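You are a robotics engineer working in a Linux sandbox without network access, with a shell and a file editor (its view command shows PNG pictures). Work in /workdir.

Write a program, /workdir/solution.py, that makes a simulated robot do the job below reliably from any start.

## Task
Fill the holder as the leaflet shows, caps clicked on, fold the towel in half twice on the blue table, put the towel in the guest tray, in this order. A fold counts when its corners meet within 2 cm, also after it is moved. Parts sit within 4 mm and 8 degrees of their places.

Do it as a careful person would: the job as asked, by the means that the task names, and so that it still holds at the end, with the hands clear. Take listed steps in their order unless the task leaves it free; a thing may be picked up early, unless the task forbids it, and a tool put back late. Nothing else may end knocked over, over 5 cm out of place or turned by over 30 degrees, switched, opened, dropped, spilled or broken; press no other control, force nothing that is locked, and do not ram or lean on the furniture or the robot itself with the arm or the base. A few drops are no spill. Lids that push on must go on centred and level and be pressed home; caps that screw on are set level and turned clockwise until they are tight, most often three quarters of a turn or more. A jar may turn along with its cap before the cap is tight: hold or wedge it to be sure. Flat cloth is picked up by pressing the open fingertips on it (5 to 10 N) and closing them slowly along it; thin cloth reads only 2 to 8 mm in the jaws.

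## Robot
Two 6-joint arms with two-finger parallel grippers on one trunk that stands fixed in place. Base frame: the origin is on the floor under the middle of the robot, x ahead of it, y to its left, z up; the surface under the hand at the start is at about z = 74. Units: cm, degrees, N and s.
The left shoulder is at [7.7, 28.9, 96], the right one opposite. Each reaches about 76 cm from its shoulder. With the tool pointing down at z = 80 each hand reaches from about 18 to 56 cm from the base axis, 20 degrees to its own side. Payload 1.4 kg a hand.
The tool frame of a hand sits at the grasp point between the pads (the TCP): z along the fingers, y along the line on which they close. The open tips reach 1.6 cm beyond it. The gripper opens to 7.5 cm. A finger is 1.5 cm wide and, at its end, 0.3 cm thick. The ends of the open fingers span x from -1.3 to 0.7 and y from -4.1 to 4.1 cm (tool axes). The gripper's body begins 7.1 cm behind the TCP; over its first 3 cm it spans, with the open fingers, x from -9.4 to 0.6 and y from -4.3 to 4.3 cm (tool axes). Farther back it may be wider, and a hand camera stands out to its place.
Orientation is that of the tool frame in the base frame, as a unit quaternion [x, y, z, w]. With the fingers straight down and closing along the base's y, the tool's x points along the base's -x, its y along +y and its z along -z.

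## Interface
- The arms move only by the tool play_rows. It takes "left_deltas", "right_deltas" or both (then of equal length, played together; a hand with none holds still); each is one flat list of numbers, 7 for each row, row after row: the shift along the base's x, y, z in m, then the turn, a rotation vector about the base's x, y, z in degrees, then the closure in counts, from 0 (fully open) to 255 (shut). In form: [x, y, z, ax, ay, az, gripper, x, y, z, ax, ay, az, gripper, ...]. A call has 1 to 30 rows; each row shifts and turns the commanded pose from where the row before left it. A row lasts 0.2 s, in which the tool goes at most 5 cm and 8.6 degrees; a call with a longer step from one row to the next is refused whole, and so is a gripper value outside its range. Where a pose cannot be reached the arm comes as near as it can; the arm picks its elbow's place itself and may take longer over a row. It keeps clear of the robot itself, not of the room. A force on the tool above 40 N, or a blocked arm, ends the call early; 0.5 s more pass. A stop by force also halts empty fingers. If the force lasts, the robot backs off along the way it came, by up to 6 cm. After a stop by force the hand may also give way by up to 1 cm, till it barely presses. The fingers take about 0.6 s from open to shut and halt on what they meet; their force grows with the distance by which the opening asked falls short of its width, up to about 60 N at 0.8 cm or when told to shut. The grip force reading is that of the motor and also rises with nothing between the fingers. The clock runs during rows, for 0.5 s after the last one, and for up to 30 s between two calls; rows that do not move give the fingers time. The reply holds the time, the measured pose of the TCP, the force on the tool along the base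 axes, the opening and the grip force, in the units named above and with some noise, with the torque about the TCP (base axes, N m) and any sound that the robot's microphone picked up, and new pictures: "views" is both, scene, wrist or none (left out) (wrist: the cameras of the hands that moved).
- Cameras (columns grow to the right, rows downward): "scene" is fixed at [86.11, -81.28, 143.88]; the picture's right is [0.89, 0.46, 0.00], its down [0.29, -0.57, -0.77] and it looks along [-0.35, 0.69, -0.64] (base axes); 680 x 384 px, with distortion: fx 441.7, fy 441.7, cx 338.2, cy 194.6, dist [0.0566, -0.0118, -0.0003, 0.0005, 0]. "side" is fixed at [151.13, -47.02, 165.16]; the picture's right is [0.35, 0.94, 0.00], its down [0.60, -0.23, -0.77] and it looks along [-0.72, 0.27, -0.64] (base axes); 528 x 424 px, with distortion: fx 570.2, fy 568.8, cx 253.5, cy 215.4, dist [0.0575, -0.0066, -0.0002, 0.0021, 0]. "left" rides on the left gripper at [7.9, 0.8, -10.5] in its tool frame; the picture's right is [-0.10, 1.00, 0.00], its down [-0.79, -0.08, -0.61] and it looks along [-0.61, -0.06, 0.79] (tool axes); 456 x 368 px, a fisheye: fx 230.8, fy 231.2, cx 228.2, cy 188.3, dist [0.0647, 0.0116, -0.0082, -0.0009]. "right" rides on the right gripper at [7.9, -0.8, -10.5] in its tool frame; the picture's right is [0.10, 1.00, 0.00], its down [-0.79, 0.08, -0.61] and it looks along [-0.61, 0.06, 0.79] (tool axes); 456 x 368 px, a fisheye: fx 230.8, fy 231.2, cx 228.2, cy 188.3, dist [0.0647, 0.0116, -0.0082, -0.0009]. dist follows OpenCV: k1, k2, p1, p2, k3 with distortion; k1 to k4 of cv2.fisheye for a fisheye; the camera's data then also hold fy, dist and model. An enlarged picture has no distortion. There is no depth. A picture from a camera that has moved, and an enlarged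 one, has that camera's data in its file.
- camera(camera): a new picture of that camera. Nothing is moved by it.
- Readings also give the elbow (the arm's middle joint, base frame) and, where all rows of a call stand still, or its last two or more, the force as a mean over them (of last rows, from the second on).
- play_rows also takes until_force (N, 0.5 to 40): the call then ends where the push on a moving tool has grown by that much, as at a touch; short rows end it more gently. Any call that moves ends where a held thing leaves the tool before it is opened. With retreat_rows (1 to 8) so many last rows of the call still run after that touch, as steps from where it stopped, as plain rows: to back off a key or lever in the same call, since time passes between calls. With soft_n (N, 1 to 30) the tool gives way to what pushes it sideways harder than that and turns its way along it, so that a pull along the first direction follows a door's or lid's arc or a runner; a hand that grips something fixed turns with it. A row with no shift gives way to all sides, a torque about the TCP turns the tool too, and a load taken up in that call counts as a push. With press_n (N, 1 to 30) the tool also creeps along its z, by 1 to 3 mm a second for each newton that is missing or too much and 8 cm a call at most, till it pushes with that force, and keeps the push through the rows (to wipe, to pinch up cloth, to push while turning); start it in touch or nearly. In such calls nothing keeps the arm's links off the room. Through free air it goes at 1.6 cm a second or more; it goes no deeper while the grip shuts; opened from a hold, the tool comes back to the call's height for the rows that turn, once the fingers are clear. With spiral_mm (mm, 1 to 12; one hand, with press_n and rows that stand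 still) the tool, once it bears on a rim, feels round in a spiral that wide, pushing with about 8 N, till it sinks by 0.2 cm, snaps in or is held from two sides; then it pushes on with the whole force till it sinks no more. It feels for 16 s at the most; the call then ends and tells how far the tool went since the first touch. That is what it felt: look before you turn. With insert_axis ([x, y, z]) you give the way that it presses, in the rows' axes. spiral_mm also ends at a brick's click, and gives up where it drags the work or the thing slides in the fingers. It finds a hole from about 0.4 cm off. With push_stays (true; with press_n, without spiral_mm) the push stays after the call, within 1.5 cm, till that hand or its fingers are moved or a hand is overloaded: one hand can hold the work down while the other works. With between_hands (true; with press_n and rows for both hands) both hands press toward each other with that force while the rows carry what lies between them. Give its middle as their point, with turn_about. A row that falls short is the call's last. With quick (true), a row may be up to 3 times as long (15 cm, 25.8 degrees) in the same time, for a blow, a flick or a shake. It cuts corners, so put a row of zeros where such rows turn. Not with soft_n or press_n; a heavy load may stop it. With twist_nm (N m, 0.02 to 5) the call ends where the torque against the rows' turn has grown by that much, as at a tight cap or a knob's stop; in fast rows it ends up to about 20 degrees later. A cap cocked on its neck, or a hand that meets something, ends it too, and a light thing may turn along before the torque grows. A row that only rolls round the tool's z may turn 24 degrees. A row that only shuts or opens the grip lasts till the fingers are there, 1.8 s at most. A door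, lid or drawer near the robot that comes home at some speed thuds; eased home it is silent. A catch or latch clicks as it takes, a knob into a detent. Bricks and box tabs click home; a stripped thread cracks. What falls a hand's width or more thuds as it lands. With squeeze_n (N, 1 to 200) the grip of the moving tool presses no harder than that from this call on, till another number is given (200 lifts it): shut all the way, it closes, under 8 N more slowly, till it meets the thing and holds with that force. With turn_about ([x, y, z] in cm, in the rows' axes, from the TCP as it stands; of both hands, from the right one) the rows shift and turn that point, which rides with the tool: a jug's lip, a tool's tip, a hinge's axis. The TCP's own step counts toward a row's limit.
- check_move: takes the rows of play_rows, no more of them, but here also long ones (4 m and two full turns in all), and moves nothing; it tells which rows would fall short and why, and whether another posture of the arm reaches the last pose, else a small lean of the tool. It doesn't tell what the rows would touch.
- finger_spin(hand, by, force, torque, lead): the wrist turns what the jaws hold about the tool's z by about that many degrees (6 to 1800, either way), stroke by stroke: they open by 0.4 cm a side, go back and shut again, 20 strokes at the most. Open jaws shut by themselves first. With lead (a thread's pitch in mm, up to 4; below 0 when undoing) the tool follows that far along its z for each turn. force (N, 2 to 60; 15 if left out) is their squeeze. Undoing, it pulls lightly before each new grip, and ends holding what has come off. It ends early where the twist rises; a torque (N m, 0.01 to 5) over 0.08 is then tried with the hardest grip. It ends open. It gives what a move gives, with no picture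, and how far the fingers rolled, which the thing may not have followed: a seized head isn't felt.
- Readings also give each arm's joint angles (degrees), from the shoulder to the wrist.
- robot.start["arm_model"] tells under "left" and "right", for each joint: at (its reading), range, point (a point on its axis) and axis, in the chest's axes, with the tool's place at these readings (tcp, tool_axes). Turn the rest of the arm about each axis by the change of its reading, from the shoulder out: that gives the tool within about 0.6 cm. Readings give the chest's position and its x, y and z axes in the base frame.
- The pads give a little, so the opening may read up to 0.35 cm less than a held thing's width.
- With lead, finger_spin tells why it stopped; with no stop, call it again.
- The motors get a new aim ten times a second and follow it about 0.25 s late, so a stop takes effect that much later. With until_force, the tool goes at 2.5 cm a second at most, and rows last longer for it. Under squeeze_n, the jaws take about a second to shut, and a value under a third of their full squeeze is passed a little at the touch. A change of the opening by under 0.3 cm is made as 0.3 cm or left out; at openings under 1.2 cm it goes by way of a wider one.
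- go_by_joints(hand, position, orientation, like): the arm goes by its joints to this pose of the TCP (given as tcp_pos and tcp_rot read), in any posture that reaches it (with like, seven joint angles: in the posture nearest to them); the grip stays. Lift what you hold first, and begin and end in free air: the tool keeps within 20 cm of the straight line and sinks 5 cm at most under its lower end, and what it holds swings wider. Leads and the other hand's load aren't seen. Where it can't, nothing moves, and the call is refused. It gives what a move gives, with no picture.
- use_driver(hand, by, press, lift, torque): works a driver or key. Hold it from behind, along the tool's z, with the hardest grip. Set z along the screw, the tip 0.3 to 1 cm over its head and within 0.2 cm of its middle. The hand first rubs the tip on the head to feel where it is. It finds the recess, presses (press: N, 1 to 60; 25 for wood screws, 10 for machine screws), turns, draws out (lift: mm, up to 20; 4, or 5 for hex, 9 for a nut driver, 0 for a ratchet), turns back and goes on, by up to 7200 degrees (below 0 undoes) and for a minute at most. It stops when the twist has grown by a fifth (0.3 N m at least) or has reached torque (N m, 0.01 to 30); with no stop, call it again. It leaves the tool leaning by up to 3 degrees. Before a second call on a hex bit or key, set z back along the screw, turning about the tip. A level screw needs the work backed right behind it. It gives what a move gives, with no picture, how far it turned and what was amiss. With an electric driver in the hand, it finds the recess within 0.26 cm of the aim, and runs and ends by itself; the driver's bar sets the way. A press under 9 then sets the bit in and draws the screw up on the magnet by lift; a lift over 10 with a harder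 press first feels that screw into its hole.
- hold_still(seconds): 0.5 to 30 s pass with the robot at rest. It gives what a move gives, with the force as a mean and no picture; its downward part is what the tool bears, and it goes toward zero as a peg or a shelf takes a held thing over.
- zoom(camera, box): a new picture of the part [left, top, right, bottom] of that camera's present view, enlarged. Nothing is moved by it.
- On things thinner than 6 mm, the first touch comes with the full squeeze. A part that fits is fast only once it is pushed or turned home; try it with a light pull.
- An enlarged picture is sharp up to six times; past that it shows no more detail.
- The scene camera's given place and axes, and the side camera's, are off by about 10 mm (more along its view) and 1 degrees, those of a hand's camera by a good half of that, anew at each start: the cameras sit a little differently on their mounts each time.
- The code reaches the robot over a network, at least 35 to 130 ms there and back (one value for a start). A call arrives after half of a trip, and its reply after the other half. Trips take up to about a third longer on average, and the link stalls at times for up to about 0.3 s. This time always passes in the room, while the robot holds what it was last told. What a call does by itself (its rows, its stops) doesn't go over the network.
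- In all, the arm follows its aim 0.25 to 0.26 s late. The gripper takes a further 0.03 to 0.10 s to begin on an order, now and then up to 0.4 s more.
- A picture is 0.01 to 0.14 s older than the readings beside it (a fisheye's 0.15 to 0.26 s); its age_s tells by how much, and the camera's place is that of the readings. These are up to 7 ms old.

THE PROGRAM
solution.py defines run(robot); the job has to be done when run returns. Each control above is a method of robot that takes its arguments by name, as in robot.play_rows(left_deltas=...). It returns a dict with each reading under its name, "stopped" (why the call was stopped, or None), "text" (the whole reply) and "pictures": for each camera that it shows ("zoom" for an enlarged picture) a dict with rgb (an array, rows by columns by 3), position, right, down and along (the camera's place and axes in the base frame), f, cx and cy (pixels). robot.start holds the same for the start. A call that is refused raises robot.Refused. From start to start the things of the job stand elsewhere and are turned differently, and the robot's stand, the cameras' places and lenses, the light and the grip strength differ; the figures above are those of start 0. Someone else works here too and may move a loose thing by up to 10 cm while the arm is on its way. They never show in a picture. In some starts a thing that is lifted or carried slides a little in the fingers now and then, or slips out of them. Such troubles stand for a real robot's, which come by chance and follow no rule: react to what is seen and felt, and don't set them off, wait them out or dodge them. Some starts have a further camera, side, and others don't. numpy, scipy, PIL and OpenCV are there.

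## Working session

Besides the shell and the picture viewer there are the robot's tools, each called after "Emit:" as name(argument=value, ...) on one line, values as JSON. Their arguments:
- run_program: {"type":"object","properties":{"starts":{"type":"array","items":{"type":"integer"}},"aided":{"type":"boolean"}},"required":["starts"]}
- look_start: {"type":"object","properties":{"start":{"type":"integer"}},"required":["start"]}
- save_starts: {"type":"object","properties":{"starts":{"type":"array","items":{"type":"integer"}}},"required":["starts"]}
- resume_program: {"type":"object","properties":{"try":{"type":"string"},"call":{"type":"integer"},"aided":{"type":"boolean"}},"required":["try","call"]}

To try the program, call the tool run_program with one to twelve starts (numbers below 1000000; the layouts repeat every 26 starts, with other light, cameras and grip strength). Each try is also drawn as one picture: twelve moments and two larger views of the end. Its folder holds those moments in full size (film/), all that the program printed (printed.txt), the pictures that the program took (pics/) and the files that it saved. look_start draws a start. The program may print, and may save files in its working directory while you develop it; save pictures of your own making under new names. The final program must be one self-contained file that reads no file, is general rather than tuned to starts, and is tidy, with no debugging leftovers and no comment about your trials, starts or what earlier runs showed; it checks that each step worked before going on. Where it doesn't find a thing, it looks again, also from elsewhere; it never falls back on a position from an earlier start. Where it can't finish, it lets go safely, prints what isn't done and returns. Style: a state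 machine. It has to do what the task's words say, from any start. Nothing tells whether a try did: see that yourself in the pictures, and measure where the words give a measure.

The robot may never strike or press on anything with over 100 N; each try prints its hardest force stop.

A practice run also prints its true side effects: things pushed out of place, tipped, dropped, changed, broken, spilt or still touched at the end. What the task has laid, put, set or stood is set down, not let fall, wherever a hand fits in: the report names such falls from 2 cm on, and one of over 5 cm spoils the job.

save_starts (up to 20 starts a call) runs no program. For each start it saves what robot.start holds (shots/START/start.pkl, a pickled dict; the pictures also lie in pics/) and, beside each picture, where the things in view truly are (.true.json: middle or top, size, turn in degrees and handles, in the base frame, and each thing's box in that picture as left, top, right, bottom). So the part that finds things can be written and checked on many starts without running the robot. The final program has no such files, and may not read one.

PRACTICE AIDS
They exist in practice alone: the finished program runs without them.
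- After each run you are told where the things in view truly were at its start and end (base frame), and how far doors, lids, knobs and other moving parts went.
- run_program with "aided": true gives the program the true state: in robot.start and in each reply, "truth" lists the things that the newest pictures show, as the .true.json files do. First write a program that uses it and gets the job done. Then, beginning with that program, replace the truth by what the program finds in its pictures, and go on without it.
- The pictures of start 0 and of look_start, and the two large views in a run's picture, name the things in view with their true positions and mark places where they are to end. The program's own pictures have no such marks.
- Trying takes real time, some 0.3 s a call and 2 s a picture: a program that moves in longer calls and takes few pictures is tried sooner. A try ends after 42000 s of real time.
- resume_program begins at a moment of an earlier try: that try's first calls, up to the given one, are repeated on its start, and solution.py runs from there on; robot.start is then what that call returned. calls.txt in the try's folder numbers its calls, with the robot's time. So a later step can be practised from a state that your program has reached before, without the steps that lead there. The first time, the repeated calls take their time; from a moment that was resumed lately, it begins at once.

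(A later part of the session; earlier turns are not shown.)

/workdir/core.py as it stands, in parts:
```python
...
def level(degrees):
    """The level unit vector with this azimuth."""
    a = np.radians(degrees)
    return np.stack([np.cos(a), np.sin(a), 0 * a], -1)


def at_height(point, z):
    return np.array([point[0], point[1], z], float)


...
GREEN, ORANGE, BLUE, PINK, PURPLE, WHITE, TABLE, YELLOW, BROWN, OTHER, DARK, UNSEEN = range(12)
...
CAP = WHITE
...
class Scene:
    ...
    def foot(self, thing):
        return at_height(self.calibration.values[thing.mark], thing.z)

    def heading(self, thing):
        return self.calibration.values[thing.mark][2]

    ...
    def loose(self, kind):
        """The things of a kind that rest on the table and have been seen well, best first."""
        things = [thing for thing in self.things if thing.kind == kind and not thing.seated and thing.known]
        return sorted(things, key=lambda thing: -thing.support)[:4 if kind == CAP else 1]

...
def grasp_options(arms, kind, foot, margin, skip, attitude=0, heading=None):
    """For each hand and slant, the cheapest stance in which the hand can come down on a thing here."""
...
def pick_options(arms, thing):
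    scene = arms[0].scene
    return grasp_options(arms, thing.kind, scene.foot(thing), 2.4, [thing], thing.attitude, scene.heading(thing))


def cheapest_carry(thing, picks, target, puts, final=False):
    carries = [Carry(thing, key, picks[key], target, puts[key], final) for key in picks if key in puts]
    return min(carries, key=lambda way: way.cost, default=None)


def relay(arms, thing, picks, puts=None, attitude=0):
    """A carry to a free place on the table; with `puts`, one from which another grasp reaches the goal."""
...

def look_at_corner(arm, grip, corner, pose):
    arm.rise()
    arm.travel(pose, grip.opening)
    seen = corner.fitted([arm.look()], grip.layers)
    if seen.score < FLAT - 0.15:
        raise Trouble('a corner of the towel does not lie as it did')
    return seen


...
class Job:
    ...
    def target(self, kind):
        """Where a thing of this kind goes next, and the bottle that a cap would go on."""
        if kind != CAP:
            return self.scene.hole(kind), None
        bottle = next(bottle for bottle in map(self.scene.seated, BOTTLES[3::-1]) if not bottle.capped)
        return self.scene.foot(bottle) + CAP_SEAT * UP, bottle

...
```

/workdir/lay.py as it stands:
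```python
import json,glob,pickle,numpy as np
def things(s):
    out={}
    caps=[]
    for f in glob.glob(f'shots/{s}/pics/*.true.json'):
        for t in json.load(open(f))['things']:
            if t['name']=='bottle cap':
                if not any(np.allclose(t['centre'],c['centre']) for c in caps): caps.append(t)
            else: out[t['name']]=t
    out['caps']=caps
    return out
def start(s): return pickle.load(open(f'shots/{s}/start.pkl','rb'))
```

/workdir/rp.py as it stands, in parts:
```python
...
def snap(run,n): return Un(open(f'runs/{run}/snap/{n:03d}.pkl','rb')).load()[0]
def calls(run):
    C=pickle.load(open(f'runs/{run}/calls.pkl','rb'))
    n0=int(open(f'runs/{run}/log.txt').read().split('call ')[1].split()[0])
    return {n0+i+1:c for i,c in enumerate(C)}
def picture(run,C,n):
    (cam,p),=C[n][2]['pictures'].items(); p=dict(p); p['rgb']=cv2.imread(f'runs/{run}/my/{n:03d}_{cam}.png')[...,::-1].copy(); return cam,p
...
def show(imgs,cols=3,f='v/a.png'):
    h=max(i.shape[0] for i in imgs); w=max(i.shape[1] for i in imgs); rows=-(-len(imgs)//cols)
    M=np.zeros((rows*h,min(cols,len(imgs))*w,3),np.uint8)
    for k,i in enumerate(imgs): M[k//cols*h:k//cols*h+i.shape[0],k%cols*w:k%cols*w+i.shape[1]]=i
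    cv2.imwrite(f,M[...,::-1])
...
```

```bash
cd /workdir && cat src/d_scene.py
```

```text
# ---------------------------------------------------------------------------------------------
# The scene: what stands where
# ---------------------------------------------------------------------------------------------

HOLDER_HALF = np.array([14.3, 3.0])
HOLDER_TOP = TABLE_Z + 2.4
SEAT_Z = TABLE_Z + 0.8
HOLES = np.outer(np.arange(-2, 3) * 5.6, [1, 0, 0])
PALE = {WHITE: 1.0, OTHER: 1.0}
PLATE = np.r_[grid([-13.8, -8.4, -2.8, 2.8, 8.4, 13.8], [-2.4, -1.2, 0, 1.2, 2.4])]
HOLDER_PLAN = [((HOLES[k] + CIRCLE[::3] * 1.9)[:, :2], {**dict.fromkeys(RING_COLOURS[k], 0.05), k: 0.12})
               for k in BOTTLES]
HOLDER_PLAN += [(PLATE, {WHITE: 0.25, OTHER: 0.25, TABLE: -0.15}),
                (np.r_[grid(np.arange(-12, 13, 3), [-5.5, 5.5]), grid([-16.5, 16.5], [-2, 0, 2])],
                 {TABLE: 0.15, YELLOW: 0.1, WHITE: -0.1})]

TRAY_HALF = np.array([10.0, 13.5])
TRAY_Z = TABLE_Z + 1.6
TRAY_RIM = np.r_[grid([-1, 1], np.linspace(-0.8, 0.8, 7)), grid(np.linspace(-0.8, 0.8, 7), [-1, 1])]
TRAY_PLAN = [(np.concatenate([TRAY_RIM * (TRAY_HALF - inward) for inward in (0.2, 0.9, 2)]),
              {BROWN: 0.5, ORANGE: 0.5, TABLE: -0.5}),
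             (np.concatenate([TRAY_RIM * (TRAY_HALF + outward) for outward in (0.6, 1.3, 2, 2.8)]),
              {BROWN: -0.3, ORANGE: -0.3, TABLE: 0.4, YELLOW: 0.2})]
# The leaflet leans back from its foot, which lies along its own x.
LEAFLET_PLAN = [(grid(np.linspace(-19, 19, 14), [1, 2]), {WHITE: 0.3, OTHER: 0.2, TABLE: -0.3}),
                (grid([-19.8, 19.8], [0.6, 1.2]), {WHITE: 0.2, OTHER: 0.15, TABLE: -0.2}),
                (grid(np.linspace(-19, 19, 14), [-0.8]), {TABLE: 0.3}),
                (grid([-22.2, 22.2], [0.6, 1.2]), {TABLE: 0.2})]
# The table lies on the +y side of its near edge.
EDGE_PLAN = [(grid(np.linspace(-30, 30, 21), [0.7, 2]), {TABLE: 0.5}),
             (grid(np.linspace(-30, 30, 21), [-0.7, -2]), {TABLE: -0.5, WHITE: 0.5, OTHER: 0.5})]


def box_gap(pose, low, high, points):
    """Signed distance of points from a box given in the axes of a pose."""
    local = carry(inverse(pose), points)
    beyond = np.maximum(np.subtract(low, local), np.subtract(local, high))
    return norm(np.maximum(beyond, 0)) + np.minimum(beyond.max(-1), 0)


def post_gap(centre, radius, top, points):
    aside, above = norm(points[..., :2] - centre[:2]) - radius, points[..., 2] - top
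    return np.hypot(np.maximum(aside, 0), np.maximum(above, 0)) + np.minimum(np.maximum(aside, above), 0)


def leaflet_gap(pose, points, half_width=21.0):
    before_face = carry(inverse(pose), points) @ [0, -0.9, 0.43]
    return np.maximum(box_gap(pose, (-half_width, 0, -5), (half_width, 19.5, 26.5), points), before_face)


def body_gap(points):
    """Distance of points from the robot's beam, its mast and the feet of its arms."""
    gap = box_gap(np.eye(4), (-9, -43.3, 78), (16.3, 43.3, 86.2), points)
    for centre, radius, top in (((0, 0), 4.5, 200), ((6.5, 30), 5.4, 103), ((6.5, -30), 5.4, 103)):
        gap = np.minimum(gap, post_gap(np.array(centre), radius, top, points))
    return gap


class Thing:
    """A bottle or a cap that rests on the table or, once seated, stands in the holder."""

    def __init__(self, kind, mark, support, attitude):
        self.kind, self.mark, self.support, self.attitude = kind, mark, support, attitude
        self.seated = self.capped = False
        self.failures = self.checks = self.votes = 0

    @property
    def known(self):
        """Whether it has been seen well enough to be gripped; a fallen cap or shaker must have shown an end."""
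        return self.support > 1.2 and (self.votes > 0 or self.attitude != 90 or self.kind not in (CAP, PURPLE))

    @property
    def z(self):
        return SEAT_Z if self.seated else TABLE_Z

    @property
    def local(self):
        """Its pose in the axes of its landmark."""
        return resting(self.kind, UP * self.z, 0, self.attitude)

    @property
    def offset(self):
        """The point of its landmark by which it is followed."""
        return carry(self.local, 6.2 * UP if self.seated else middle_of(self.kind))

    @property
    def size(self):
        """Radius and height of a post that encloses it."""
        if self.attitude == 90:
            return (1.5, 2.5) if self.kind == CAP else (3.8, 3.2)
        return (1.25, 1.7) if self.kind == CAP else (1.6, 8.0 if self.capped else 7.2)

    @property
    def shape(self):
        if not self.seated:
            return shape_of(self.kind)
        body = (((1.6, 3.8),) + (SHAKER if self.kind == PURPLE else BODY)[2:], (self.kind,), 4.0)
        top = (tuple((r, z + 6.2) for r, z in LID) if self.capped else NECK, (WHITE,), -1)
        return [body] if self.kind == PURPLE else [body, top]


class Scene:
    """Keeps track of the holder, the bottles and the caps in every picture that is taken."""

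    def __init__(self):
        self.calibration = Calibration()
        self.things = []
        self.holder_mark = None
        self.holder_support = 0.0
        self.blues = {}
        self.table = self.leaflet = self.tray = None
        self.heap = np.zeros((0, 3))
        self.cells = grid(np.arange(0, 85, 2.5), np.arange(-55, 85, 2.5), [TABLE_Z])
        self.searched = np.zeros(len(self.cells), bool)
        self.sought, self.last_known = BOTTLES + (CAP,), {}

    @property
    def holder(self):
        return self.calibration.landmark(self.holder_mark)

    def hole(self, kind):
        return at_height(carry(self.holder, HOLES[kind]), SEAT_Z)

    def foot(self, thing):
        return at_height(self.calibration.values[thing.mark], thing.z)

    def heading(self, thing):
        return self.calibration.values[thing.mark][2]

    def pose(self, thing):
        return self.calibration.landmark(thing.mark, 0) @ thing.local

    def loose(self, kind):
        """The things of a kind that rest on the table and have been seen well, best first."""
        things = [thing for thing in self.things if thing.kind == kind and not thing.seated and thing.known]
        return sorted(things, key=lambda thing: -thing.support)[:4 if kind == CAP else 1]

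    def seated(self, kind):
        return next((thing for thing in self.things if thing.kind == kind and thing.seated), None)

    def add(self, kind, foot, support, sigma=30.0, heading=0.0, attitude=0):
        if attitude == -90:
            heading, attitude = heading + 180, 90
        self.things.append(Thing(kind, self.calibration.add_landmark(*foot[:2], heading, sigma, 10), support, attitude))
        return self.things[-1]

    def renew(self, thing, foot, sigma):
        thing.mark = self.calibration.add_landmark(*foot[:2], self.heading(thing), sigma, 10)

    def reverse(self, thing):
        """The thing's ends have been mistaken for each other."""
        if thing.attitude == 90:
            thing.mark = self.calibration.add_landmark(*self.foot(thing)[:2], self.heading(thing) + 180, 0.3, 8)
        else:
            thing.attitude = 180 - thing.attitude
        thing.votes = 1

    def renew_holder(self, plan=None, sigma=0.25):
        """From now on the holder, with all that is in it, may stand a little (or quite) elsewhere."""
        old = self.holder
        plan = self.calibration.values[self.holder_mark] if plan is None else plan
        self.holder_mark = self.calibration.add_landmark(*plan, sigma, 4 * sigma)
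        for thing in self.things:
            if thing.seated:
                self.renew(thing, carry(self.holder @ inverse(old), self.foot(thing)), sigma)

    def fixture_gap(self, points, hollow=False):
        """Distance from the holder, the leaflet and the tray; of a hollow tray only the rim counts."""
        if self.holder_mark is None:
            return np.full(np.shape(points)[:-1], 99.0)
        gap = box_gap(self.holder, np.r_[-HOLDER_HALF, -5], np.r_[HOLDER_HALF, 2.4], points)
        if self.tray is not None:
            tray = box_gap(self.tray, np.r_[-TRAY_HALF, -5], np.r_[TRAY_HALF, 2.8], points)
            gap = np.minimum(gap, np.hypot(tray.clip(0), self.within_tray(points).clip(0)) if hollow else tray)
        if self.leaflet is not None:
            gap = np.minimum(gap, leaflet_gap(self.leaflet, points))
        return gap

    def within_tray(self, points):
        """How far points lie in from the tray's rim."""
        return (TRAY_HALF - 0.6 - abs(carry(inverse(self.tray), points)[..., :2])).min(-1)

    def gap(self, points, skip=(), hollow=False):
        """Distance from everything on the table but the towel; an unseen leaflet is taken to be wide and near."""
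        gap = self.fixture_gap(points, hollow)
        if self.leaflet is None and self.holder_mark is not None:
            gap = np.minimum(gap, leaflet_gap(self.holder @ shift([0, 4, 0]), points, 36.0))
        for thing in self.things:
            if thing not in skip and thing.support > 0.45:
                radius, height = thing.size
                gap = np.minimum(gap, post_gap(self.foot(thing), radius, thing.z + height, points))
        return gap

    def heap_gap(self, points):
        """Distance of points from the crumpled towel."""
        if not len(self.heap):
            return np.full(np.shape(points)[:-1], 99.0)
        return cKDTree(self.heap).query(points, distance_upper_bound=8)[0].clip(0, 8) - 0.8

    def inset(self, points):
        """How far points lie in from the table's near edge."""
        return carry(inverse(self.table), points)[..., 1]

    def find_fixtures(self, views):
        """Finds the table's near edge, the leaflet, the tray and the crumpled towel in these pictures."""
        for view in views:
            self.calibration.aim(view)
        holder, yaw = self.holder, self.calibration.values[self.holder_mark][2]
        plan, score = match_plan(views, TABLE_Z, EDGE_PLAN, carry(holder, [0, -32, 0]), 10, yaw + np.arange(-30, 31, 1.5))
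        if score > 0.6:
            self.table = flat_pose(*plan)
        plan, score = match_plan(views, TABLE_Z, LEAFLET_PLAN, carry(holder, [0, 12, 0]), 20, yaw + np.arange(-20, 21, 2))
        if score > 0.55:
            self.leaflet = flat_pose(*plan)
        self.find_tray(views, carry(holder, [25, -10, 0]), 30)
        self.find_heap(views)

    def find_heap(self, views):
        cells = carry(self.holder, grid(np.arange(-55, 40, 1.5), np.arange(-36, 12, 1.5), np.arange(0.5, 9, 1.5)))
        labels = np.array([view.label_at(cells) for view in views])
        seen, yellow = (labels < DARK).sum(0), (labels == YELLOW).sum(0)
        self.heap = cells[(yellow >= np.maximum(2, 0.6 * seen)) & ((labels == TABLE).sum(0) <= 0.08 * seen)]

    def find_tray(self, views, around, reach):
        plan, _ = match_plan(views, TRAY_Z, TRAY_PLAN, around, reach, np.arange(-90, 90, 5), 0.8)
        plan, score = match_plan(views, TRAY_Z, TRAY_PLAN, plan, 2, plan[2] + np.arange(-5, 6), 0.3)
        if score > 0.3:
            self.tray = flat_pose(*plan)
        return score > 0.3

    def tray_moved(self, views):
        """Where bare table shows in the tray's place, the tray is looked for anew."""
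        rim = carry(self.tray, np.c_[TRAY_RIM * (TRAY_HALF - 1.8), np.full(len(TRAY_RIM), TRAY_Z - TABLE_Z)])
        moved = max(np.sum(view.label_at(rim) == TABLE) for view in views) > 3
        return moved and self.find_tray(views, place(self.tray), 14)

    def view(self, camera, picture, angles=None):
        view = View(picture, self.blues.get(camera))
        self.blues.setdefault(camera, view.blue)
        self.calibration.add_shot(camera, view, angles)
        return view

    def observe(self, view, covers=()):
        """Takes in a picture. The covers are outlines of what the hands hold."""
        sightings = [sighting for kind in self.sought for sighting in detect(view, kind, kind in self.last_known)
                     if not any(inside(hull, sighting.pixel[None], 2)[0] for hull in covers)]
        self.lock_on(view, sightings)
        seen = self.track(view, covers)
        if self.holder_mark is None or self.holder_gone(view):
            self.search_holder(view)
        for thing in seen:
            if thing.votes < 0 and not thing.seated:
                self.reverse(thing)
        self.forget_missing(view, seen)
        self.add_new(view, sightings)
        if view.camera in HANDS:
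            near = norm(self.cells - view.eye) < 42
            self.searched |= near & (view.label_at(self.cells) == TABLE) & (view.label_at(self.cells + UP) == TABLE)
        return seen

    def lose(self, thing, point):
        """A thing is no longer where it was."""
        if thing in self.things:
            self.things.remove(thing)
        self.search_anew(thing.kind, point)

    def search_anew(self, kind, point):
        self.last_known[kind] = at_height(point, TABLE_Z)
        self.searched &= norm(self.cells - self.last_known[kind]) > 22

    def place_to_search(self, kind):
        """A doubtful sighting of a missing thing, else the nearest part of the table not yet seen bare."""
        for thing in self.things:
            if thing.kind == kind and not thing.seated and not thing.known and thing.checks < 1 + 2 * thing.support:
                thing.checks += 1
                return self.foot(thing) + middle_of(kind)
        usual = carry(self.holder, [-18, -16, 0])
        cells = self.cells + UP
        free = ~self.searched & (self.inset(cells) > 1) & (self.gap(cells) > 1) & (self.heap_gap(cells) > 0.5)
        free &= (carry(inverse(self.holder), cells)[:, 1] < 25) & (body_gap(cells + 7 * UP) > -4)
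        if not free.any():
            return None
        crowd = np.array([len(near) for near in cKDTree(cells[free]).query_ball_point(cells[free], 6)])
        best = cells[free][np.argmin(norm(cells[free] - self.last_known.get(kind, usual)) - 0.5 * crowd)]
        self.searched |= norm(cells - best) < 4
        return best

    def sigma(self, view, mark, offset):
        return np.sqrt(np.trace(self.calibration.doubt(view, mark, offset)))

    def candidates(self, view, sighting):
        """The known things that a sighting could be."""
        ray, matches = view.ray(sighting.pixel), []
        for thing in self.things:
            if thing.kind == sighting.kind and thing.attitude % 180 == sighting.attitude:
                line = carry(self.pose(thing), middle_of(thing.kind)) - view.eye
                miss = line - ray * norm(line)
                doubt = self.calibration.doubt(view, thing.mark, thing.offset) + 0.3 ** 2 * np.eye(3)
                if miss @ np.linalg.solve(doubt, miss) < 14:
                    matches.append(thing)
        return matches

    def lock_on(self, view, sightings):
        """While the camera's pose is in doubt, bottles, holder and caps settle it roughly in turn."""
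        calibration, count = self.calibration, len(self.calibration.bearings)
        for kinds in (BOTTLES, (), (CAP,)):
            before = len(calibration.bearings)
            for sighting in sightings:
                matches = self.candidates(view, sighting) if sighting.kind in kinds else []
                for thing in matches if len(matches) == 1 else []:
                    if not thing.seated and self.sigma(view, thing.mark, thing.offset) > 0.25:
                        spread = 3 * sighting.quality * np.eye(2)
                        calibration.add_bearing(view, thing.mark, thing.offset, sighting.point(view), spread)
            if not kinds and self.holder_mark is not None:
                self.lock_on_holder(view)
            if len(calibration.bearings) > before:
                calibration.solve(4)
                calibration.aim(view)
        del calibration.bearings[count:]

    def lock_on_holder(self, view):
        sigma = self.sigma(view, self.holder_mark, UP * HOLDER_TOP)
        if sigma > 0.25:
            x, y, yaw = self.calibration.values[self.holder_mark]
            plan, score = match_plan([view], HOLDER_TOP, HOLDER_PLAN, (x, y), min(2 + 4 * sigma, 12),
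                                     yaw + np.arange(-8, 9, 2), 0.35)
            if score > 0.55:
                for hole in HOLES[::4]:
                    self.calibration.add_bearing(view, self.holder_mark, hole + UP * HOLDER_TOP,
                                                 carry(flat_pose(*plan, HOLDER_TOP), hole), np.eye(2))

    def fit_things(self, view, covers):
        hulls = {thing: hulls_of(view, thing.shape, self.pose(thing))
                 for thing in self.things if thing.support > 1.2}
        fits = []
        for thing in self.things:
            foot = self.foot(thing)
            if view.label_at(at_height(foot, thing.offset[2])) == UNSEEN or norm(foot - view.eye) < 5:
                continue
            nearer = [hull for other in hulls if norm(self.foot(other) - view.eye) < norm(foot - view.eye)
                      for hull in hulls[other]]
            pose, quality, spread = spot(view, thing.shape, self.pose(thing), 0.6, nearer + list(covers))
            firmness = np.linalg.eigvalsh(spread)[0]
            if firmness > 2.5 and quality > (0.3 if thing.seated else 0.36 if firmness > 5.5 else 0.6):
                thing.votes = min(thing.votes + end_vote(view, thing.kind, pose), 2)
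                for along in (-2, 2) if thing.attitude == 90 else (0,):
                    offset = thing.offset + (along, 0, 0)
                    fits.append((thing, offset, carry(pose @ inverse(thing.local), offset), spread))
        if self.holder_mark is not None:
            covers = list(covers) + [hull for parts in hulls.values() for hull in parts]
            for kind in BOTTLES:
                centre = at_height(self.hole(kind), HOLDER_TOP)
                if view.scale(centre) * unit(view.eye - centre)[2] > 2.2:
                    pose, quality, spread = spot(view, [(RING, RING_COLOURS[kind], -1)], shift(centre), 0.6, covers)
                    if quality > 0.65 and np.linalg.eigvalsh(spread)[0] > 3:
                        fits.append((None, HOLES[kind] + UP * HOLDER_TOP, place(pose), spread))
        return fits

    def track(self, view, covers):
        """Fits each known outline where it is expected. What has shifted gets a new landmark."""
        calibration, count = self.calibration, len(self.calibration.bearings)
        fits = [(thing, offset, view.project(point), spread)
                for thing, offset, point, spread in self.fit_things(view, covers)]
        for second_go in (False, True):
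            del calibration.bearings[count:]
            for thing, offset, pixel, spread in fits:
                mark = thing.mark if thing else self.holder_mark
                point = view.eye + view.ray(pixel) * norm(carry(calibration.landmark(mark, 0), offset) - view.eye)
                calibration.add_bearing(view, mark, offset, point, spread)
            calibration.solve()
            calibration.aim(view)
            if second_go or not self.renew_shifted(view, fits):
                break
        seen = list(dict.fromkeys(fit[0] for fit in fits if fit[0]))
        for thing in seen:
            thing.support += 0.8
        self.holder_support += sum(fit[0] is None for fit in fits)
        return seen

    def renew_shifted(self, view, fits):
        rings_off, renewed = [], False
        for thing, offset, pixel, spread in fits:
            point = carry(self.calibration.landmark(thing.mark if thing else self.holder_mark, 0), offset)
            off = norm(view.project(point) - pixel) > 1.5 + 0.22 * view.scale(point)
            if thing is None:
                rings_off.append(off)
            elif thing.seated and norm(self.foot(thing) - self.hole(thing.kind)) > 0.7:
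                self.renew(thing, self.hole(thing.kind), 0.2)
                renewed = True
            elif off and np.linalg.eigvalsh(spread)[0] > 8:
                self.renew(thing, self.foot(thing), 0.25 if thing.seated else 1.0)
                renewed = True
        if sum(rings_off) > max(1, len(rings_off) / 2):
            self.renew_holder(sigma=1.0)
            renewed = True
        return renewed

    def share(self, view, thing, colours):
        """How much of a thing's core shows these colours."""
        core = solid(shape_of(thing.kind)[0][0]) * 0.6 + middle_of(thing.kind) * 0.4
        return np.isin(view.label_at(carry(self.pose(thing), core)), colours).mean()

    def shows(self, view, thing):
        return thing in view.seen or self.share(view, thing, shape_of(thing.kind)[0][1]) > 0.9

    def absent(self, views, bottle):
        """Whether the pictures show the place of a seated bottle's shoulder without its colour."""
        foot = self.foot(bottle)
        labels = np.array([view.label_at(foot + 5.6 * UP + 1.3 * CIRCLE) for view in views])
        return np.sum(labels < DARK) > 30 and np.sum(labels == bottle.kind) < 3

    def forget_missing(self, view, seen):
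        for thing in list(self.things):
            if thing not in seen and not thing.seated:
                bare = self.share(view, thing, TABLE) > 0.6 and self.sigma(view, thing.mark, thing.offset) < 1.0
                if bare and thing.support > 1.2:
                    self.lose(thing, self.foot(thing))
                elif bare or (thing.support < 1.2 and self.fixture_gap(self.foot(thing) + UP) < 0):
                    self.things.remove(thing)

    def add_new(self, view, sightings):
        for sighting in sightings:
            kind, point = sighting.kind, sighting.point(view)
            rivals = [thing for thing in self.things if kind in (CAP, thing.kind)
                      and (thing.support > 1.2 or thing.kind != kind or thing.attitude == sighting.attitude)]
            hulls = [hull for thing in rivals for hull in hulls_of(view, thing.shape, self.pose(thing))]
            if self.holder_mark is not None:
                corners = grid(*np.outer(HOLDER_HALF, [-1, 1]), [0, 2.4])
                hulls.append(view.hull(carry(self.holder, corners)))
            if self.candidates(view, sighting) or any(inside(hull, sighting.pixel[None])[0] for hull in hulls):
                continue
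            if self.leaflet is not None and leaflet_gap(self.leaflet, np.linspace(point, view.eye, 40)).min() < 0:
                continue
            thing = self.add(kind, point, sighting.quality, 30.0, sighting.heading, sighting.attitude)
            self.calibration.add_bearing(view, thing.mark, thing.offset, point, sighting.spread * sighting.quality)
        self.calibration.solve(1)

    def holder_gone(self, view):
        labels = view.label(view.project(carry(self.holder, np.c_[PLATE * (1, 0.6), np.full(len(PLATE), 2.4)])))
        return np.sum(labels == TABLE) > 6 and self.sigma(view, self.holder_mark, UP * HOLDER_TOP) < 0.7

    def search_holder(self, view):
        if self.holder_mark is None or self.holder_support < 4:
            plan, _ = match_plan([view], HOLDER_TOP, HOLDER_PLAN, (52, 5), 36, np.arange(-180, 180, 4), 0.5)
        else:
            x, y, yaw = self.calibration.values[self.holder_mark]
            plan, _ = match_plan([view], HOLDER_TOP, HOLDER_PLAN, (x, y), 14, yaw + np.arange(-48, 49, 4), 0.5)
        plan, score = match_plan([view], HOLDER_TOP, HOLDER_PLAN, plan, 1.5, plan[2] + np.arange(-3, 3.5, 1), 0.2)
        if score < 0.6:
            return
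        if self.holder_mark is None:
            self.holder_mark = self.calibration.add_landmark(*plan)
        else:
            self.renew_holder(plan, 1.0)
        for hole in HOLES[::4]:
            self.calibration.add_bearing(view, self.holder_mark, hole + UP * HOLDER_TOP,
                                         carry(flat_pose(*plan, HOLDER_TOP), hole), 0.5 * np.eye(2))
        self.calibration.solve()
```

```bash
cd /workdir && cat > /tmp/p.py <<'E'
import sys; sys.path.insert(0,'/workdir')
from rp import *
for n in (244,260,276):
    job=snap('056_start76',n); sc=job.scene; t=sc.loose(CAP)[0]; tg,b=job.target(CAP)
    picks=pick_options(job.arms,t); puts=grasp_options(job.arms,CAP,tg,1.0,[t,b])
    f=lambda o:[(a.hand[0],s,round(c,1),h.round().tolist()) for (a,s),(c,h) in sorted(o.items(),key=lambda x:(x[0][0].hand,x[0][1]))]
    print(n,sc.foot(t),sc.heading(t),t.attitude,'\n picks',f(picks),'\n puts',[x[:3] for x in f(puts)])
    w=cheapest_carry(t,picks,tg,puts,True); print(w and w.cost); w=relay(job.arms,t,picks,puts); print(w and w.cost); w=relay(job.arms,t,picks); print(w and w.cost)
E
python /tmp/p.py | tr -d "'" | sed 's/, /,/g'; cat src/e_arm.py
```

```text
# ---------------------------------------------------------------------------------------------
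# Arms: shapes, routes and moves in true (calibrated) poses
# ---------------------------------------------------------------------------------------------

FULL_OPENING = 7.5
CEILING = TABLE_Z + 8.8
ROW_UNITS = np.array([100, 100, 100, 1, 1, 1])
# Degrees by which each joint's command must turn to take up the play that friction leaves.
PLAY = np.array([0.35, 0.7, 0.7, 0.7, 0.6, 0.6])


def hand_balls(opening, side):
    """Balls (x, y, z, radius in tool axes) that fill the fingers, the gripper's body and the camera."""
    balls = [(8.6, 0.75 * side, -12, 1.6)] + [(x, 0, -12.2, 0.8) for x in (0, 2, 4, 6)]
    balls += [(-4.4, 0, z, 3.0) for z in (-11, -14, -17)]
    balls += [(x, y, -7.9, 1.4) for x in (-8.4, -5.8, -3.2, -0.7) for y in (-2.8, 0, 2.8)]
    for z, back in ((1.3, -0.5), (0.4, -1.4), (-0.7, -2.3), (-2, -3.2), (-3.6, -4.6), (-5.4, -8.6)):
        radius = max(0.3, 0.17 + 0.13 * (1.6 - z))
        for x in np.linspace(0.65 - radius, back + radius, int((0.65 - back) / 1.6) + 2):
            balls += [(x, sign * (opening / 2 + radius), z, radius) for sign in (-1, 1)]
    return np.array(balls, float)


def closure_for(opening):
    return 255 * (1 - opening / FULL_OPENING)


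def eased(count):
    """Shares of a way for so many rows, gentle at both ends."""
    share = np.arange(count + 1) / count
    return share + 0.6 * share * (1 - share) * (2 * share - 1)


class Link:
    """The connection to the robot, with its newest readings."""

    def __init__(self, robot):
        self.robot = robot
        self.readings = dict(robot.start)
        self.snaps = 0

    def call(self, control, **arguments):
        try:
            reply = getattr(self.robot, control)(**arguments)
        except self.robot.Refused as refusal:
            raise Trouble(f'{control} was refused: {refusal}') from refusal
        self.readings.update(reply)
        self.snaps += 'snap' in str(reply.get('heard'))
        return reply

    def play(self, rows, **options):
        """Plays rows for one arm or both; gives the reply of the last call."""
        count = max(len(part) for part in rows.values())
        for start in range(0, count, 30):
            deltas = {f'{arm.hand}_deltas': [float(value) for value in np.ravel(part[start:start + 30])]
                      for arm, part in rows.items()}
            reply = self.call('play_rows', **deltas, **options)
            for arm, part in rows.items():
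                arm.follow(np.array(part[start:start + 30], float), reply['stopped'] or '', 'press_n' in options)
            if reply['stopped']:
                break
        return reply


class Arm:
    def __init__(self, hand, link, scene):
        self.hand, self.link, self.scene = hand, link, scene
        self.calibration = scene.calibration
        self.linkage = self.calibration.linkages[hand]
        self.closure = 0.0
        self.drift = np.eye(4)
        self.command, self.lag, self.sense = self.read_pose, np.zeros(6), np.ones(6)
        self.load = self.grasp = self.other = None

    def reading(self, name):
        return self.link.readings[f'{self.hand}_{name}']

    @property
    def angles(self):
        return self.linkage.angles(self.reading('joint angles'))

    @property
    def gap(self):
        return self.reading('finger_gap')

    @property
    def read_pose(self):
        pose = shift(self.reading('tcp_pos'))
        pose[:3, :3] = Rotation.from_quat(self.reading('tcp_rot')).as_matrix()
        return pose

    @property
    def pose(self):
        """Where the tool truly is."""
        error = self.calibration.true_links(self.hand, self.angles)[6] @ inverse(self.linkage.tool(self.angles))
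        return self.drift @ error @ self.read_pose

    def follow(self, rows, stopped, pressed):
        """Keeps track of the commanded pose and closure through rows that have been played."""
        way = [self.command]
        for row in rows:
            way += [stepped(way[-1], row[:6] * ROW_UNITS * share) for share in (0.25, 0.5, 0.75, 1)]
        self.command, self.closure = way[-1], rows[-1, 6]
        if "row's line" in stopped:
            self.command = min(way, key=lambda pose: norm(place(pose) - place(self.read_pose)))
        elif stopped or pressed:
            self.command = self.read_pose

    def catch_up(self):
        """In free air the tool rests near its command; where it does not, the command was misjudged."""
        step = difference(self.command, self.read_pose)
        astray = norm(step[:3]) > 0.9 or norm(step[3:]) > 3
        if astray:
            self.command = self.read_pose
        return astray

    def heading_to(self, point):
        return azimuth(point - self.linkage.base)

    def reach(self, poses):
        """Joint readings for true poses, and the slack that they leave."""
        return self.calibration.angles_for(self.hand, inverse(self.drift) @ poses)

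    def balls(self, angles, opening, loaded=True, as_read=False):
        """Centres and radii of balls that fill the forearm, the hand and its load."""
        links = self.linkage.links(angles) if as_read else self.drift @ self.calibration.true_links(self.hand, angles)
        parts = [(2, np.array([[x, 0, 5, 3.8] for x in (0, 8, 16, 24)], float)),
                 (3, np.array([[0, 0, 0, 4], [5, 0, -7.4, 3.2]])), (6, hand_balls(opening, self.linkage.side))]
        if loaded and self.load is not None:
            heights = (0.85,) if self.load.kind == CAP else (1.2, 3.5, 5.8)
            parts.append((6, np.c_[carry(self.grasp, np.outer(heights, UP)), np.full(len(heights), 1.7)]))
        centres = np.concatenate([carry(links[..., link, :, :], balls[:, :3]) for link, balls in parts], -2)
        return centres, np.concatenate([balls[:, 3] for _, balls in parts])

    def body_room(self, angles, opening, guard=0.9):
        """Clearance from the robot's body, truly and as the robot's own guard reckons it."""
        centres, radii = self.balls(angles, opening)
        guarded = body_gap(self.balls(angles, opening, as_read=True)[0]) - guard
        return (np.minimum(body_gap(centres), guarded) - radii).min(-1)

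    def room(self, angles):
        """Clearance in transit: above all loose things, and away from the leaflet and the robot."""
        centres, radii = self.balls(angles, self.gap)
        theirs, their_radii = self.other.balls(self.other.angles, self.other.gap)
        theirs, their_radii = theirs[their_radii > 1.3], their_radii[their_radii > 1.3]
        gap = np.minimum(centres[..., 2] - CEILING, self.scene.gap(centres, self.scene.things) - 1)
        gap = np.minimum(gap, (norm(centres[..., None, :] - theirs) - their_radii).min(-1) - 2)
        return np.minimum((gap - radii).min(-1), self.body_room(angles, self.gap))

    def route(self, goal):
        """Joint waypoints from here to the goal angles that keep clear of everything."""
        start, shares = self.angles, np.linspace(0, 1, 13)[:, None]
        needed = min(0.8, *(self.room(np.array([start, goal])) - 0.4))
        if self.room(start + (goal - start) * shares).min() >= needed:
            return [start, goal]
        middle = self.calibration.true_links(self.hand, (start + goal) / 2)[6]
        heading, vias = self.heading_to(place(middle)), []
        for out, up, tilt in grid([0, -8, 8, -16, 16], [0, 4, 8, 14, 20], [0, 15, 35]):
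            via, slack = self.reach(stepped(middle, np.r_[level(heading) * out + UP * up, level(heading - 90) * tilt]))
            if slack > 1:
                vias.append(via)
        for via in sorted(vias, key=lambda via: norm(via - start) + norm(via - goal)):
            if self.room(np.r_[start + (via - start) * shares, via + (goal - via) * shares]).min() >= needed:
                return [start, via, goal]
        raise Trouble(f'the {self.hand} arm has no free route')

    def rows(self, read_poses, opening=None):
        """Rows that lead through these poses (as read); the fingers go to the opening on the way."""
        steps = difference(read_poses[:-1], read_poses[1:]) / ROW_UNITS
        closure = self.closure if opening is None else closure_for(opening)
        return np.c_[steps, np.full(len(steps), closure)]

    @staticmethod
    def row_count(read_poses, speed):
        """How many rows a finely sampled way needs at this speed (cm a row)."""
        steps = difference(read_poses[:-1], read_poses[1:])
        longest = np.maximum(norm(steps[:, :3]) / min(speed, 4.6), norm(steps[:, 3:]) / 8).max()
        return int(np.ceil(1.32 * longest * len(steps) + 1e-6))

    def play(self, rows, **options):
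        """Plays rows; a stop that was not asked for is trouble."""
        reply = self.link.play({self: rows}, **options)
        stopped = reply['stopped'] or ''
        if stopped and ('left the tool' in stopped or 'until_force' not in options):
            raise Trouble(f'the {self.hand} arm stopped: {stopped}')
        return reply

    def travel(self, goal, opening=None):
        """Goes through free air to a pose above the loose things."""
        self.drift = np.eye(4)
        angles, slack = self.reach(goal)
        if slack < -1:
            raise Trouble(f'the {self.hand} arm cannot reach that pose')
        self.lag = np.zeros(6)
        self.catch_up()
        self.pass_through(np.array(self.route(angles)), opening)
        if self.catch_up():
            self.line(goal)

    def pass_through(self, waypoints, opening):
        way = np.r_[0, np.cumsum(norm(np.diff(waypoints, axis=0)) + 1e-6)]
        ahead = difference(self.linkage.tool(waypoints[0]), self.command)

        def poses(shares):
            angles = np.stack([np.interp(shares * way[-1], way, joint) for joint in waypoints.T], -1)
            return np.array([stepped(pose, ahead * (1 - share)) for pose, share in zip(self.linkage.tool(angles), shares)])

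        self.play(self.rows(poses(eased(self.row_count(poses(np.linspace(0, 1, 41)), 4.6))), opening))

    def aim_for(self, goal):
        """The joint angles to command for a true pose, given the lag that friction was seen to leave."""
        angles, slack = self.reach(goal)
        if np.min(slack) < -4:
            raise Trouble(f'the {self.hand} arm cannot reach that pose')
        return angles + self.lag

    def leg(self, start, end, speed):
        return between(start, end, eased(self.row_count(np.array([start, end]), speed)))[1:]

    def line_rows(self, goal, speed=2.5, opening=None):
        poses = self.leg(self.command, self.linkage.tool(self.aim_for(goal)), speed)
        return self.rows(np.concatenate([[self.command], poses]), opening)

    def line(self, goal, speed=2.5, opening=None, **options):
        return self.play(self.line_rows(goal, speed, opening), **options)

    def pass_by(self, goals):
        """Goes through true poses that lie close together, one to a row."""
        return self.play(self.rows(np.concatenate([[self.command], self.linkage.tool(self.aim_for(np.array(goals)))])))

    def approach(self, goal, speed=2.0):
        """Comes down to a pose with each joint turning its usual way at the end, so that its lag repeats."""
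        now, angles = self.linkage.solve(self.command)[0], self.aim_for(goal)
        if not self.lag.any():
            self.sense = np.sign(angles - self.aim_for(raised(goal, 1.0)))
            self.sense[[0, 4, 5]] = 1, -1, 1
        via, end = self.linkage.tool(np.array([angles - self.sense * np.maximum(self.sense * (angles - now), PLAY), angles]))
        self.play(self.rows(np.concatenate([[self.command], self.leg(self.command, via, 2), [via], self.leg(via, end, speed)])))
        if norm(self.miss(goal)) > 1.6:
            raise Trouble(f'something holds the {self.hand} arm back')
        self.lag = angles - self.reach(self.pose)[0]

    def miss(self, goal):
        return place(self.pose) - place(goal)

    def push(self, start, point, forces):
        """From the command `start`, at which it just touches, the tool bears down on a point with these forces."""
        angles = self.linkage.solve(start)[0]
        strain = self.linkage.strain(angles, carry(start @ inverse(self.pose), point), -UP)
        count = self.row_count(self.linkage.tool(angles + np.outer(np.linspace(*forces, 5), strain)), 1.2)
        poses = self.linkage.tool(angles + np.outer(np.linspace(*forces, count + 1), strain))
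        return self.play(self.rows(np.concatenate([[self.command], poses[1:]])))

    def grip(self, opening, rows=1, **options):
        closures = np.linspace(self.closure, closure_for(opening), rows + 1)[1:]
        return self.play(np.c_[np.zeros((rows, 6)), closures], **options)

    def lifted(self, pose, opening, loaded=True):
        """The pose straight above this one at which hand and load are over the loose things."""
        balls = hand_balls(opening, self.linkage.side)
        lowest = (carry(pose, balls[:, :3])[..., 2] - balls[:, 3]).min(-1)
        if loaded and self.load is not None:
            lowest = np.minimum(lowest, place(pose @ self.grasp)[..., 2] - 0.5)
        return raised(pose, np.maximum(CEILING + 1.0 - lowest, 0))

    def rise(self, speed=2.5):
        """Straight up out of the work, as far as needed and as far as the arm can."""
        pose = self.pose
        way = between(pose, self.lifted(pose, self.gap), np.linspace(0, 1, 11))
        way = way[:max(1, np.argmin(np.r_[self.reach(way)[1] > -2, False]))]
        if norm(place(way[-1]) - place(pose)) > 0.5:
            self.line(way[-1], speed)

    def park(self):
        side = self.linkage.side
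        home = tool_pose([20, 50 * side, 100], 55 * side, 15)
        if norm(place(self.pose) - place(home)) > 4:
            self.rise()
            self.travel(home)

    def look(self):
        """Takes a picture with the hand's camera and lets the scene take it in."""
        picture = self.link.call('camera', camera=self.hand)['pictures'][self.hand]
        return self.take_in(picture)

    def take_in(self, picture):
        calibration = self.calibration
        view = self.scene.view(self.hand, picture, self.angles)
        self.drift = np.eye(4)
        if self.gap > FULL_OPENING - 0.05:
            calibration.add_fingertips(view, self.read_pose)
        covers = [] if self.load is None else hulls_of(view, shape_of(self.load.kind), self.pose @ self.grasp)
        view.seen = self.scene.observe(view, covers)
        calibration.aim(view)
        drift = twist(calibration.values[calibration.blocks[self.hand][calibration.DRIFT]])
        self.drift = view.pose @ drift @ inverse(view.pose)
        return view

Traceback (most recent call last):
  File "/tmp/p.py", line 4, in <module>
    job=snap('056_start76',n); sc=job.scene; t=sc.loose(CAP)[0]; tg,b=job.target(CAP)
                                               ~~~~~~~~~~~~~^^^
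IndexError: list index out of range
```

```bash
cd /workdir && sed -i 's/(244,260,276)/(251,267,283)/' /tmp/p.py && python /tmp/p.py | tr -d "'" | sed 's/, /,/g; s/\.0//g'
```

```text
251 [23.99 57.13 74.  ] 56.9799750479674 90 
 picks [(l,90,1.6,[57,90])] 
 puts [(l,-46,8.9),(l,-40,6.1),(l,-32,5),(l,-22,4.1),(l,-12,3.5),(l,0,3),(l,10,2.6),(l,20,2.4),(l,30,2.7),(l,38,2.9),(l,45,3.3),(l,50,3.6),(l,52.5,3.7),(l,54.5,3.8),(l,60,4.2),(l,65,4.6),(r,-40,7.2),(r,-32,5.8),(r,-22,5.1),(r,-12,4.8),(r,20,2.3),(r,30,2.7),(r,38,3.2),(r,45,3.6),(r,50,4),(r,52.5,4.1),(r,54.5,4.2),(r,60,4.7),(r,65,5.6)]
None
None
None
267 [23.98 56.99 74.  ] 5503207617415235 90 
 picks [(l,90,1.6,[55,90])] 
 puts [(l,-46,8.9),(l,-40,6),(l,-32,5),(l,-22,4.1),(l,-12,3.5),(l,0,3),(l,10,2.6),(l,20,2.4),(l,30,2.7),(l,38,2.9),(l,45,3.3),(l,50,3.6),(l,52.5,3.7),(l,54.5,3.8),(l,60,4.2),(l,65,4.6),(r,-40,7.2),(r,-32,5.8),(r,-22,5.1),(r,-12,4.8),(r,20,2.3),(r,30,2.7),(r,38,3.2),(r,45,3.6),(r,50,4),(r,52.5,4.1),(r,54.5,4.2),(r,60,4.7),(r,65,5.6)]
None
None
None
283 [23.96 56.86 74.  ] 54.90908079287254 90 
 picks [(l,90,1.6,[55,90])] 
 puts [(l,-46,8.9),(l,-40,6),(l,-32,5),(l,-22,4.1),(l,-12,3.5),(l,0,3),(l,10,2.6),(l,20,2.4),(l,30,2.7),(l,38,2.9),(l,45,3.3),(l,50,3.6),(l,52.5,3.7),(l,54.5,3.8),(l,60,4.2),(l,65,4.6),(r,-40,7.2),(r,-32,5.8),(r,-22,5.1),(r,-12,4.8),(r,20,2.3),(r,30,2.7),(r,38,3.2),(r,45,3.6),(r,50,4),(r,52.5,4.1),(r,54.5,4.2),(r,60,4.7),(r,65,5.6)]
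None
None
None
```

```bash
cd /workdir && cat > /tmp/p.py <<'E'
import sys; sys.path.insert(0,'/workdir')
from rp import *
job=snap('056_start76',251); sc=job.scene; t=sc.loose(CAP)[0]; tg,b=job.target(CAP)
for kind in (CAP,GREEN):
  for r in range(20,46,3):
    foot=at_height(job.left.linkage.base+r*level(35),74)
    o=grasp_options([job.left],kind,foot,2.4,[t],90,35.)
    print(r,[(s,round(c,1)) for (a,s),(c,h) in sorted(o.items(),key=lambda x:x[0][1])])
picks=pick_options(job.arms,t); puts=grasp_options(job.arms,CAP,tg,1.0,[t,b])
w=relay(job.arms,t,picks,puts,90); print(w and (w.cost,w.target,w.put))
E
python /tmp/p.py | tr -d "'" | sed 's/, /,/g; s/\.0,/,/g'
```

```text
20 [(45,10.8),(50,4.2),(52.5,3.5),(54.5,3.1),(60,2.8),(65,2.6),(90,9.6)]
23 [(50,9.1),(52.5,4.6),(54.5,3.7),(60,2.8),(65,2.6),(90,3.1)]
26 [(60,3.3),(65,2.6),(90,1.6)]
29 [(65,3.0),(90,1.6)]
32 [(90,1.6),(135,4.4)]
35 [(90,1.6),(135,3.0)]
38 [(90,1.6),(135,3.0)]
41 [(90,1.6),(135,3.0)]
44 [(90,1.7),(135,3.0)]
20 [(45,9.5),(50,4.3),(52.5,3.6),(54.5,3.2),(60,2.8),(65,2.6),(90,9.5)]
23 [(52.5,5.4),(54.5,4.0),(60,2.9),(65,2.6),(90,1.8)]
26 [(60,3.5),(65,2.6),(90,1.6)]
29 [(65,3.2),(90,1.6)]
32 [(90,1.6),(135,3.9)]
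35 [(90,1.6),(135,3.0)]
38 [(90,1.6),(135,3.0)]
41 [(90,1.6),(135,3.0)]
44 [(90,2.3),(135,3.0)]
(10.690281330631835,array([24.,57.,74.]),array([56.31,90.  ]))
```

```bash
cd /workdir && cat > cs.py <<'E'
"""close-ups of corner looks: cs.py pattern RUN..."""
from rp import *
ims=[]
for run in sys.argv[2:]:
    C=calls(run)
    for l in open(f'runs/{run}/log.txt'):
        if l[0].isdigit() and ' camera ' in l and 'look_at_corner' in l and st in sys.argv[1]:
            n=int(l.split()[0]); cam,p=picture(run,C,n); im=cv2.resize(p['rgb'][100:300,110:350],None,fx=2,fy=2,interpolation=cv2.INTER_CUBIC)
            cv2.putText(im,'%s:%d'%(run[-2:],n),(3,16),0,.55,(255,255,255),2); ims.append(im)
        if l.startswith('=='): st=l.split()[1]
show(ims,4)
E
python cs.py fold_across,stow 056_start52 056_start53 056_start56 056_start59
```

```text
(no output)
```

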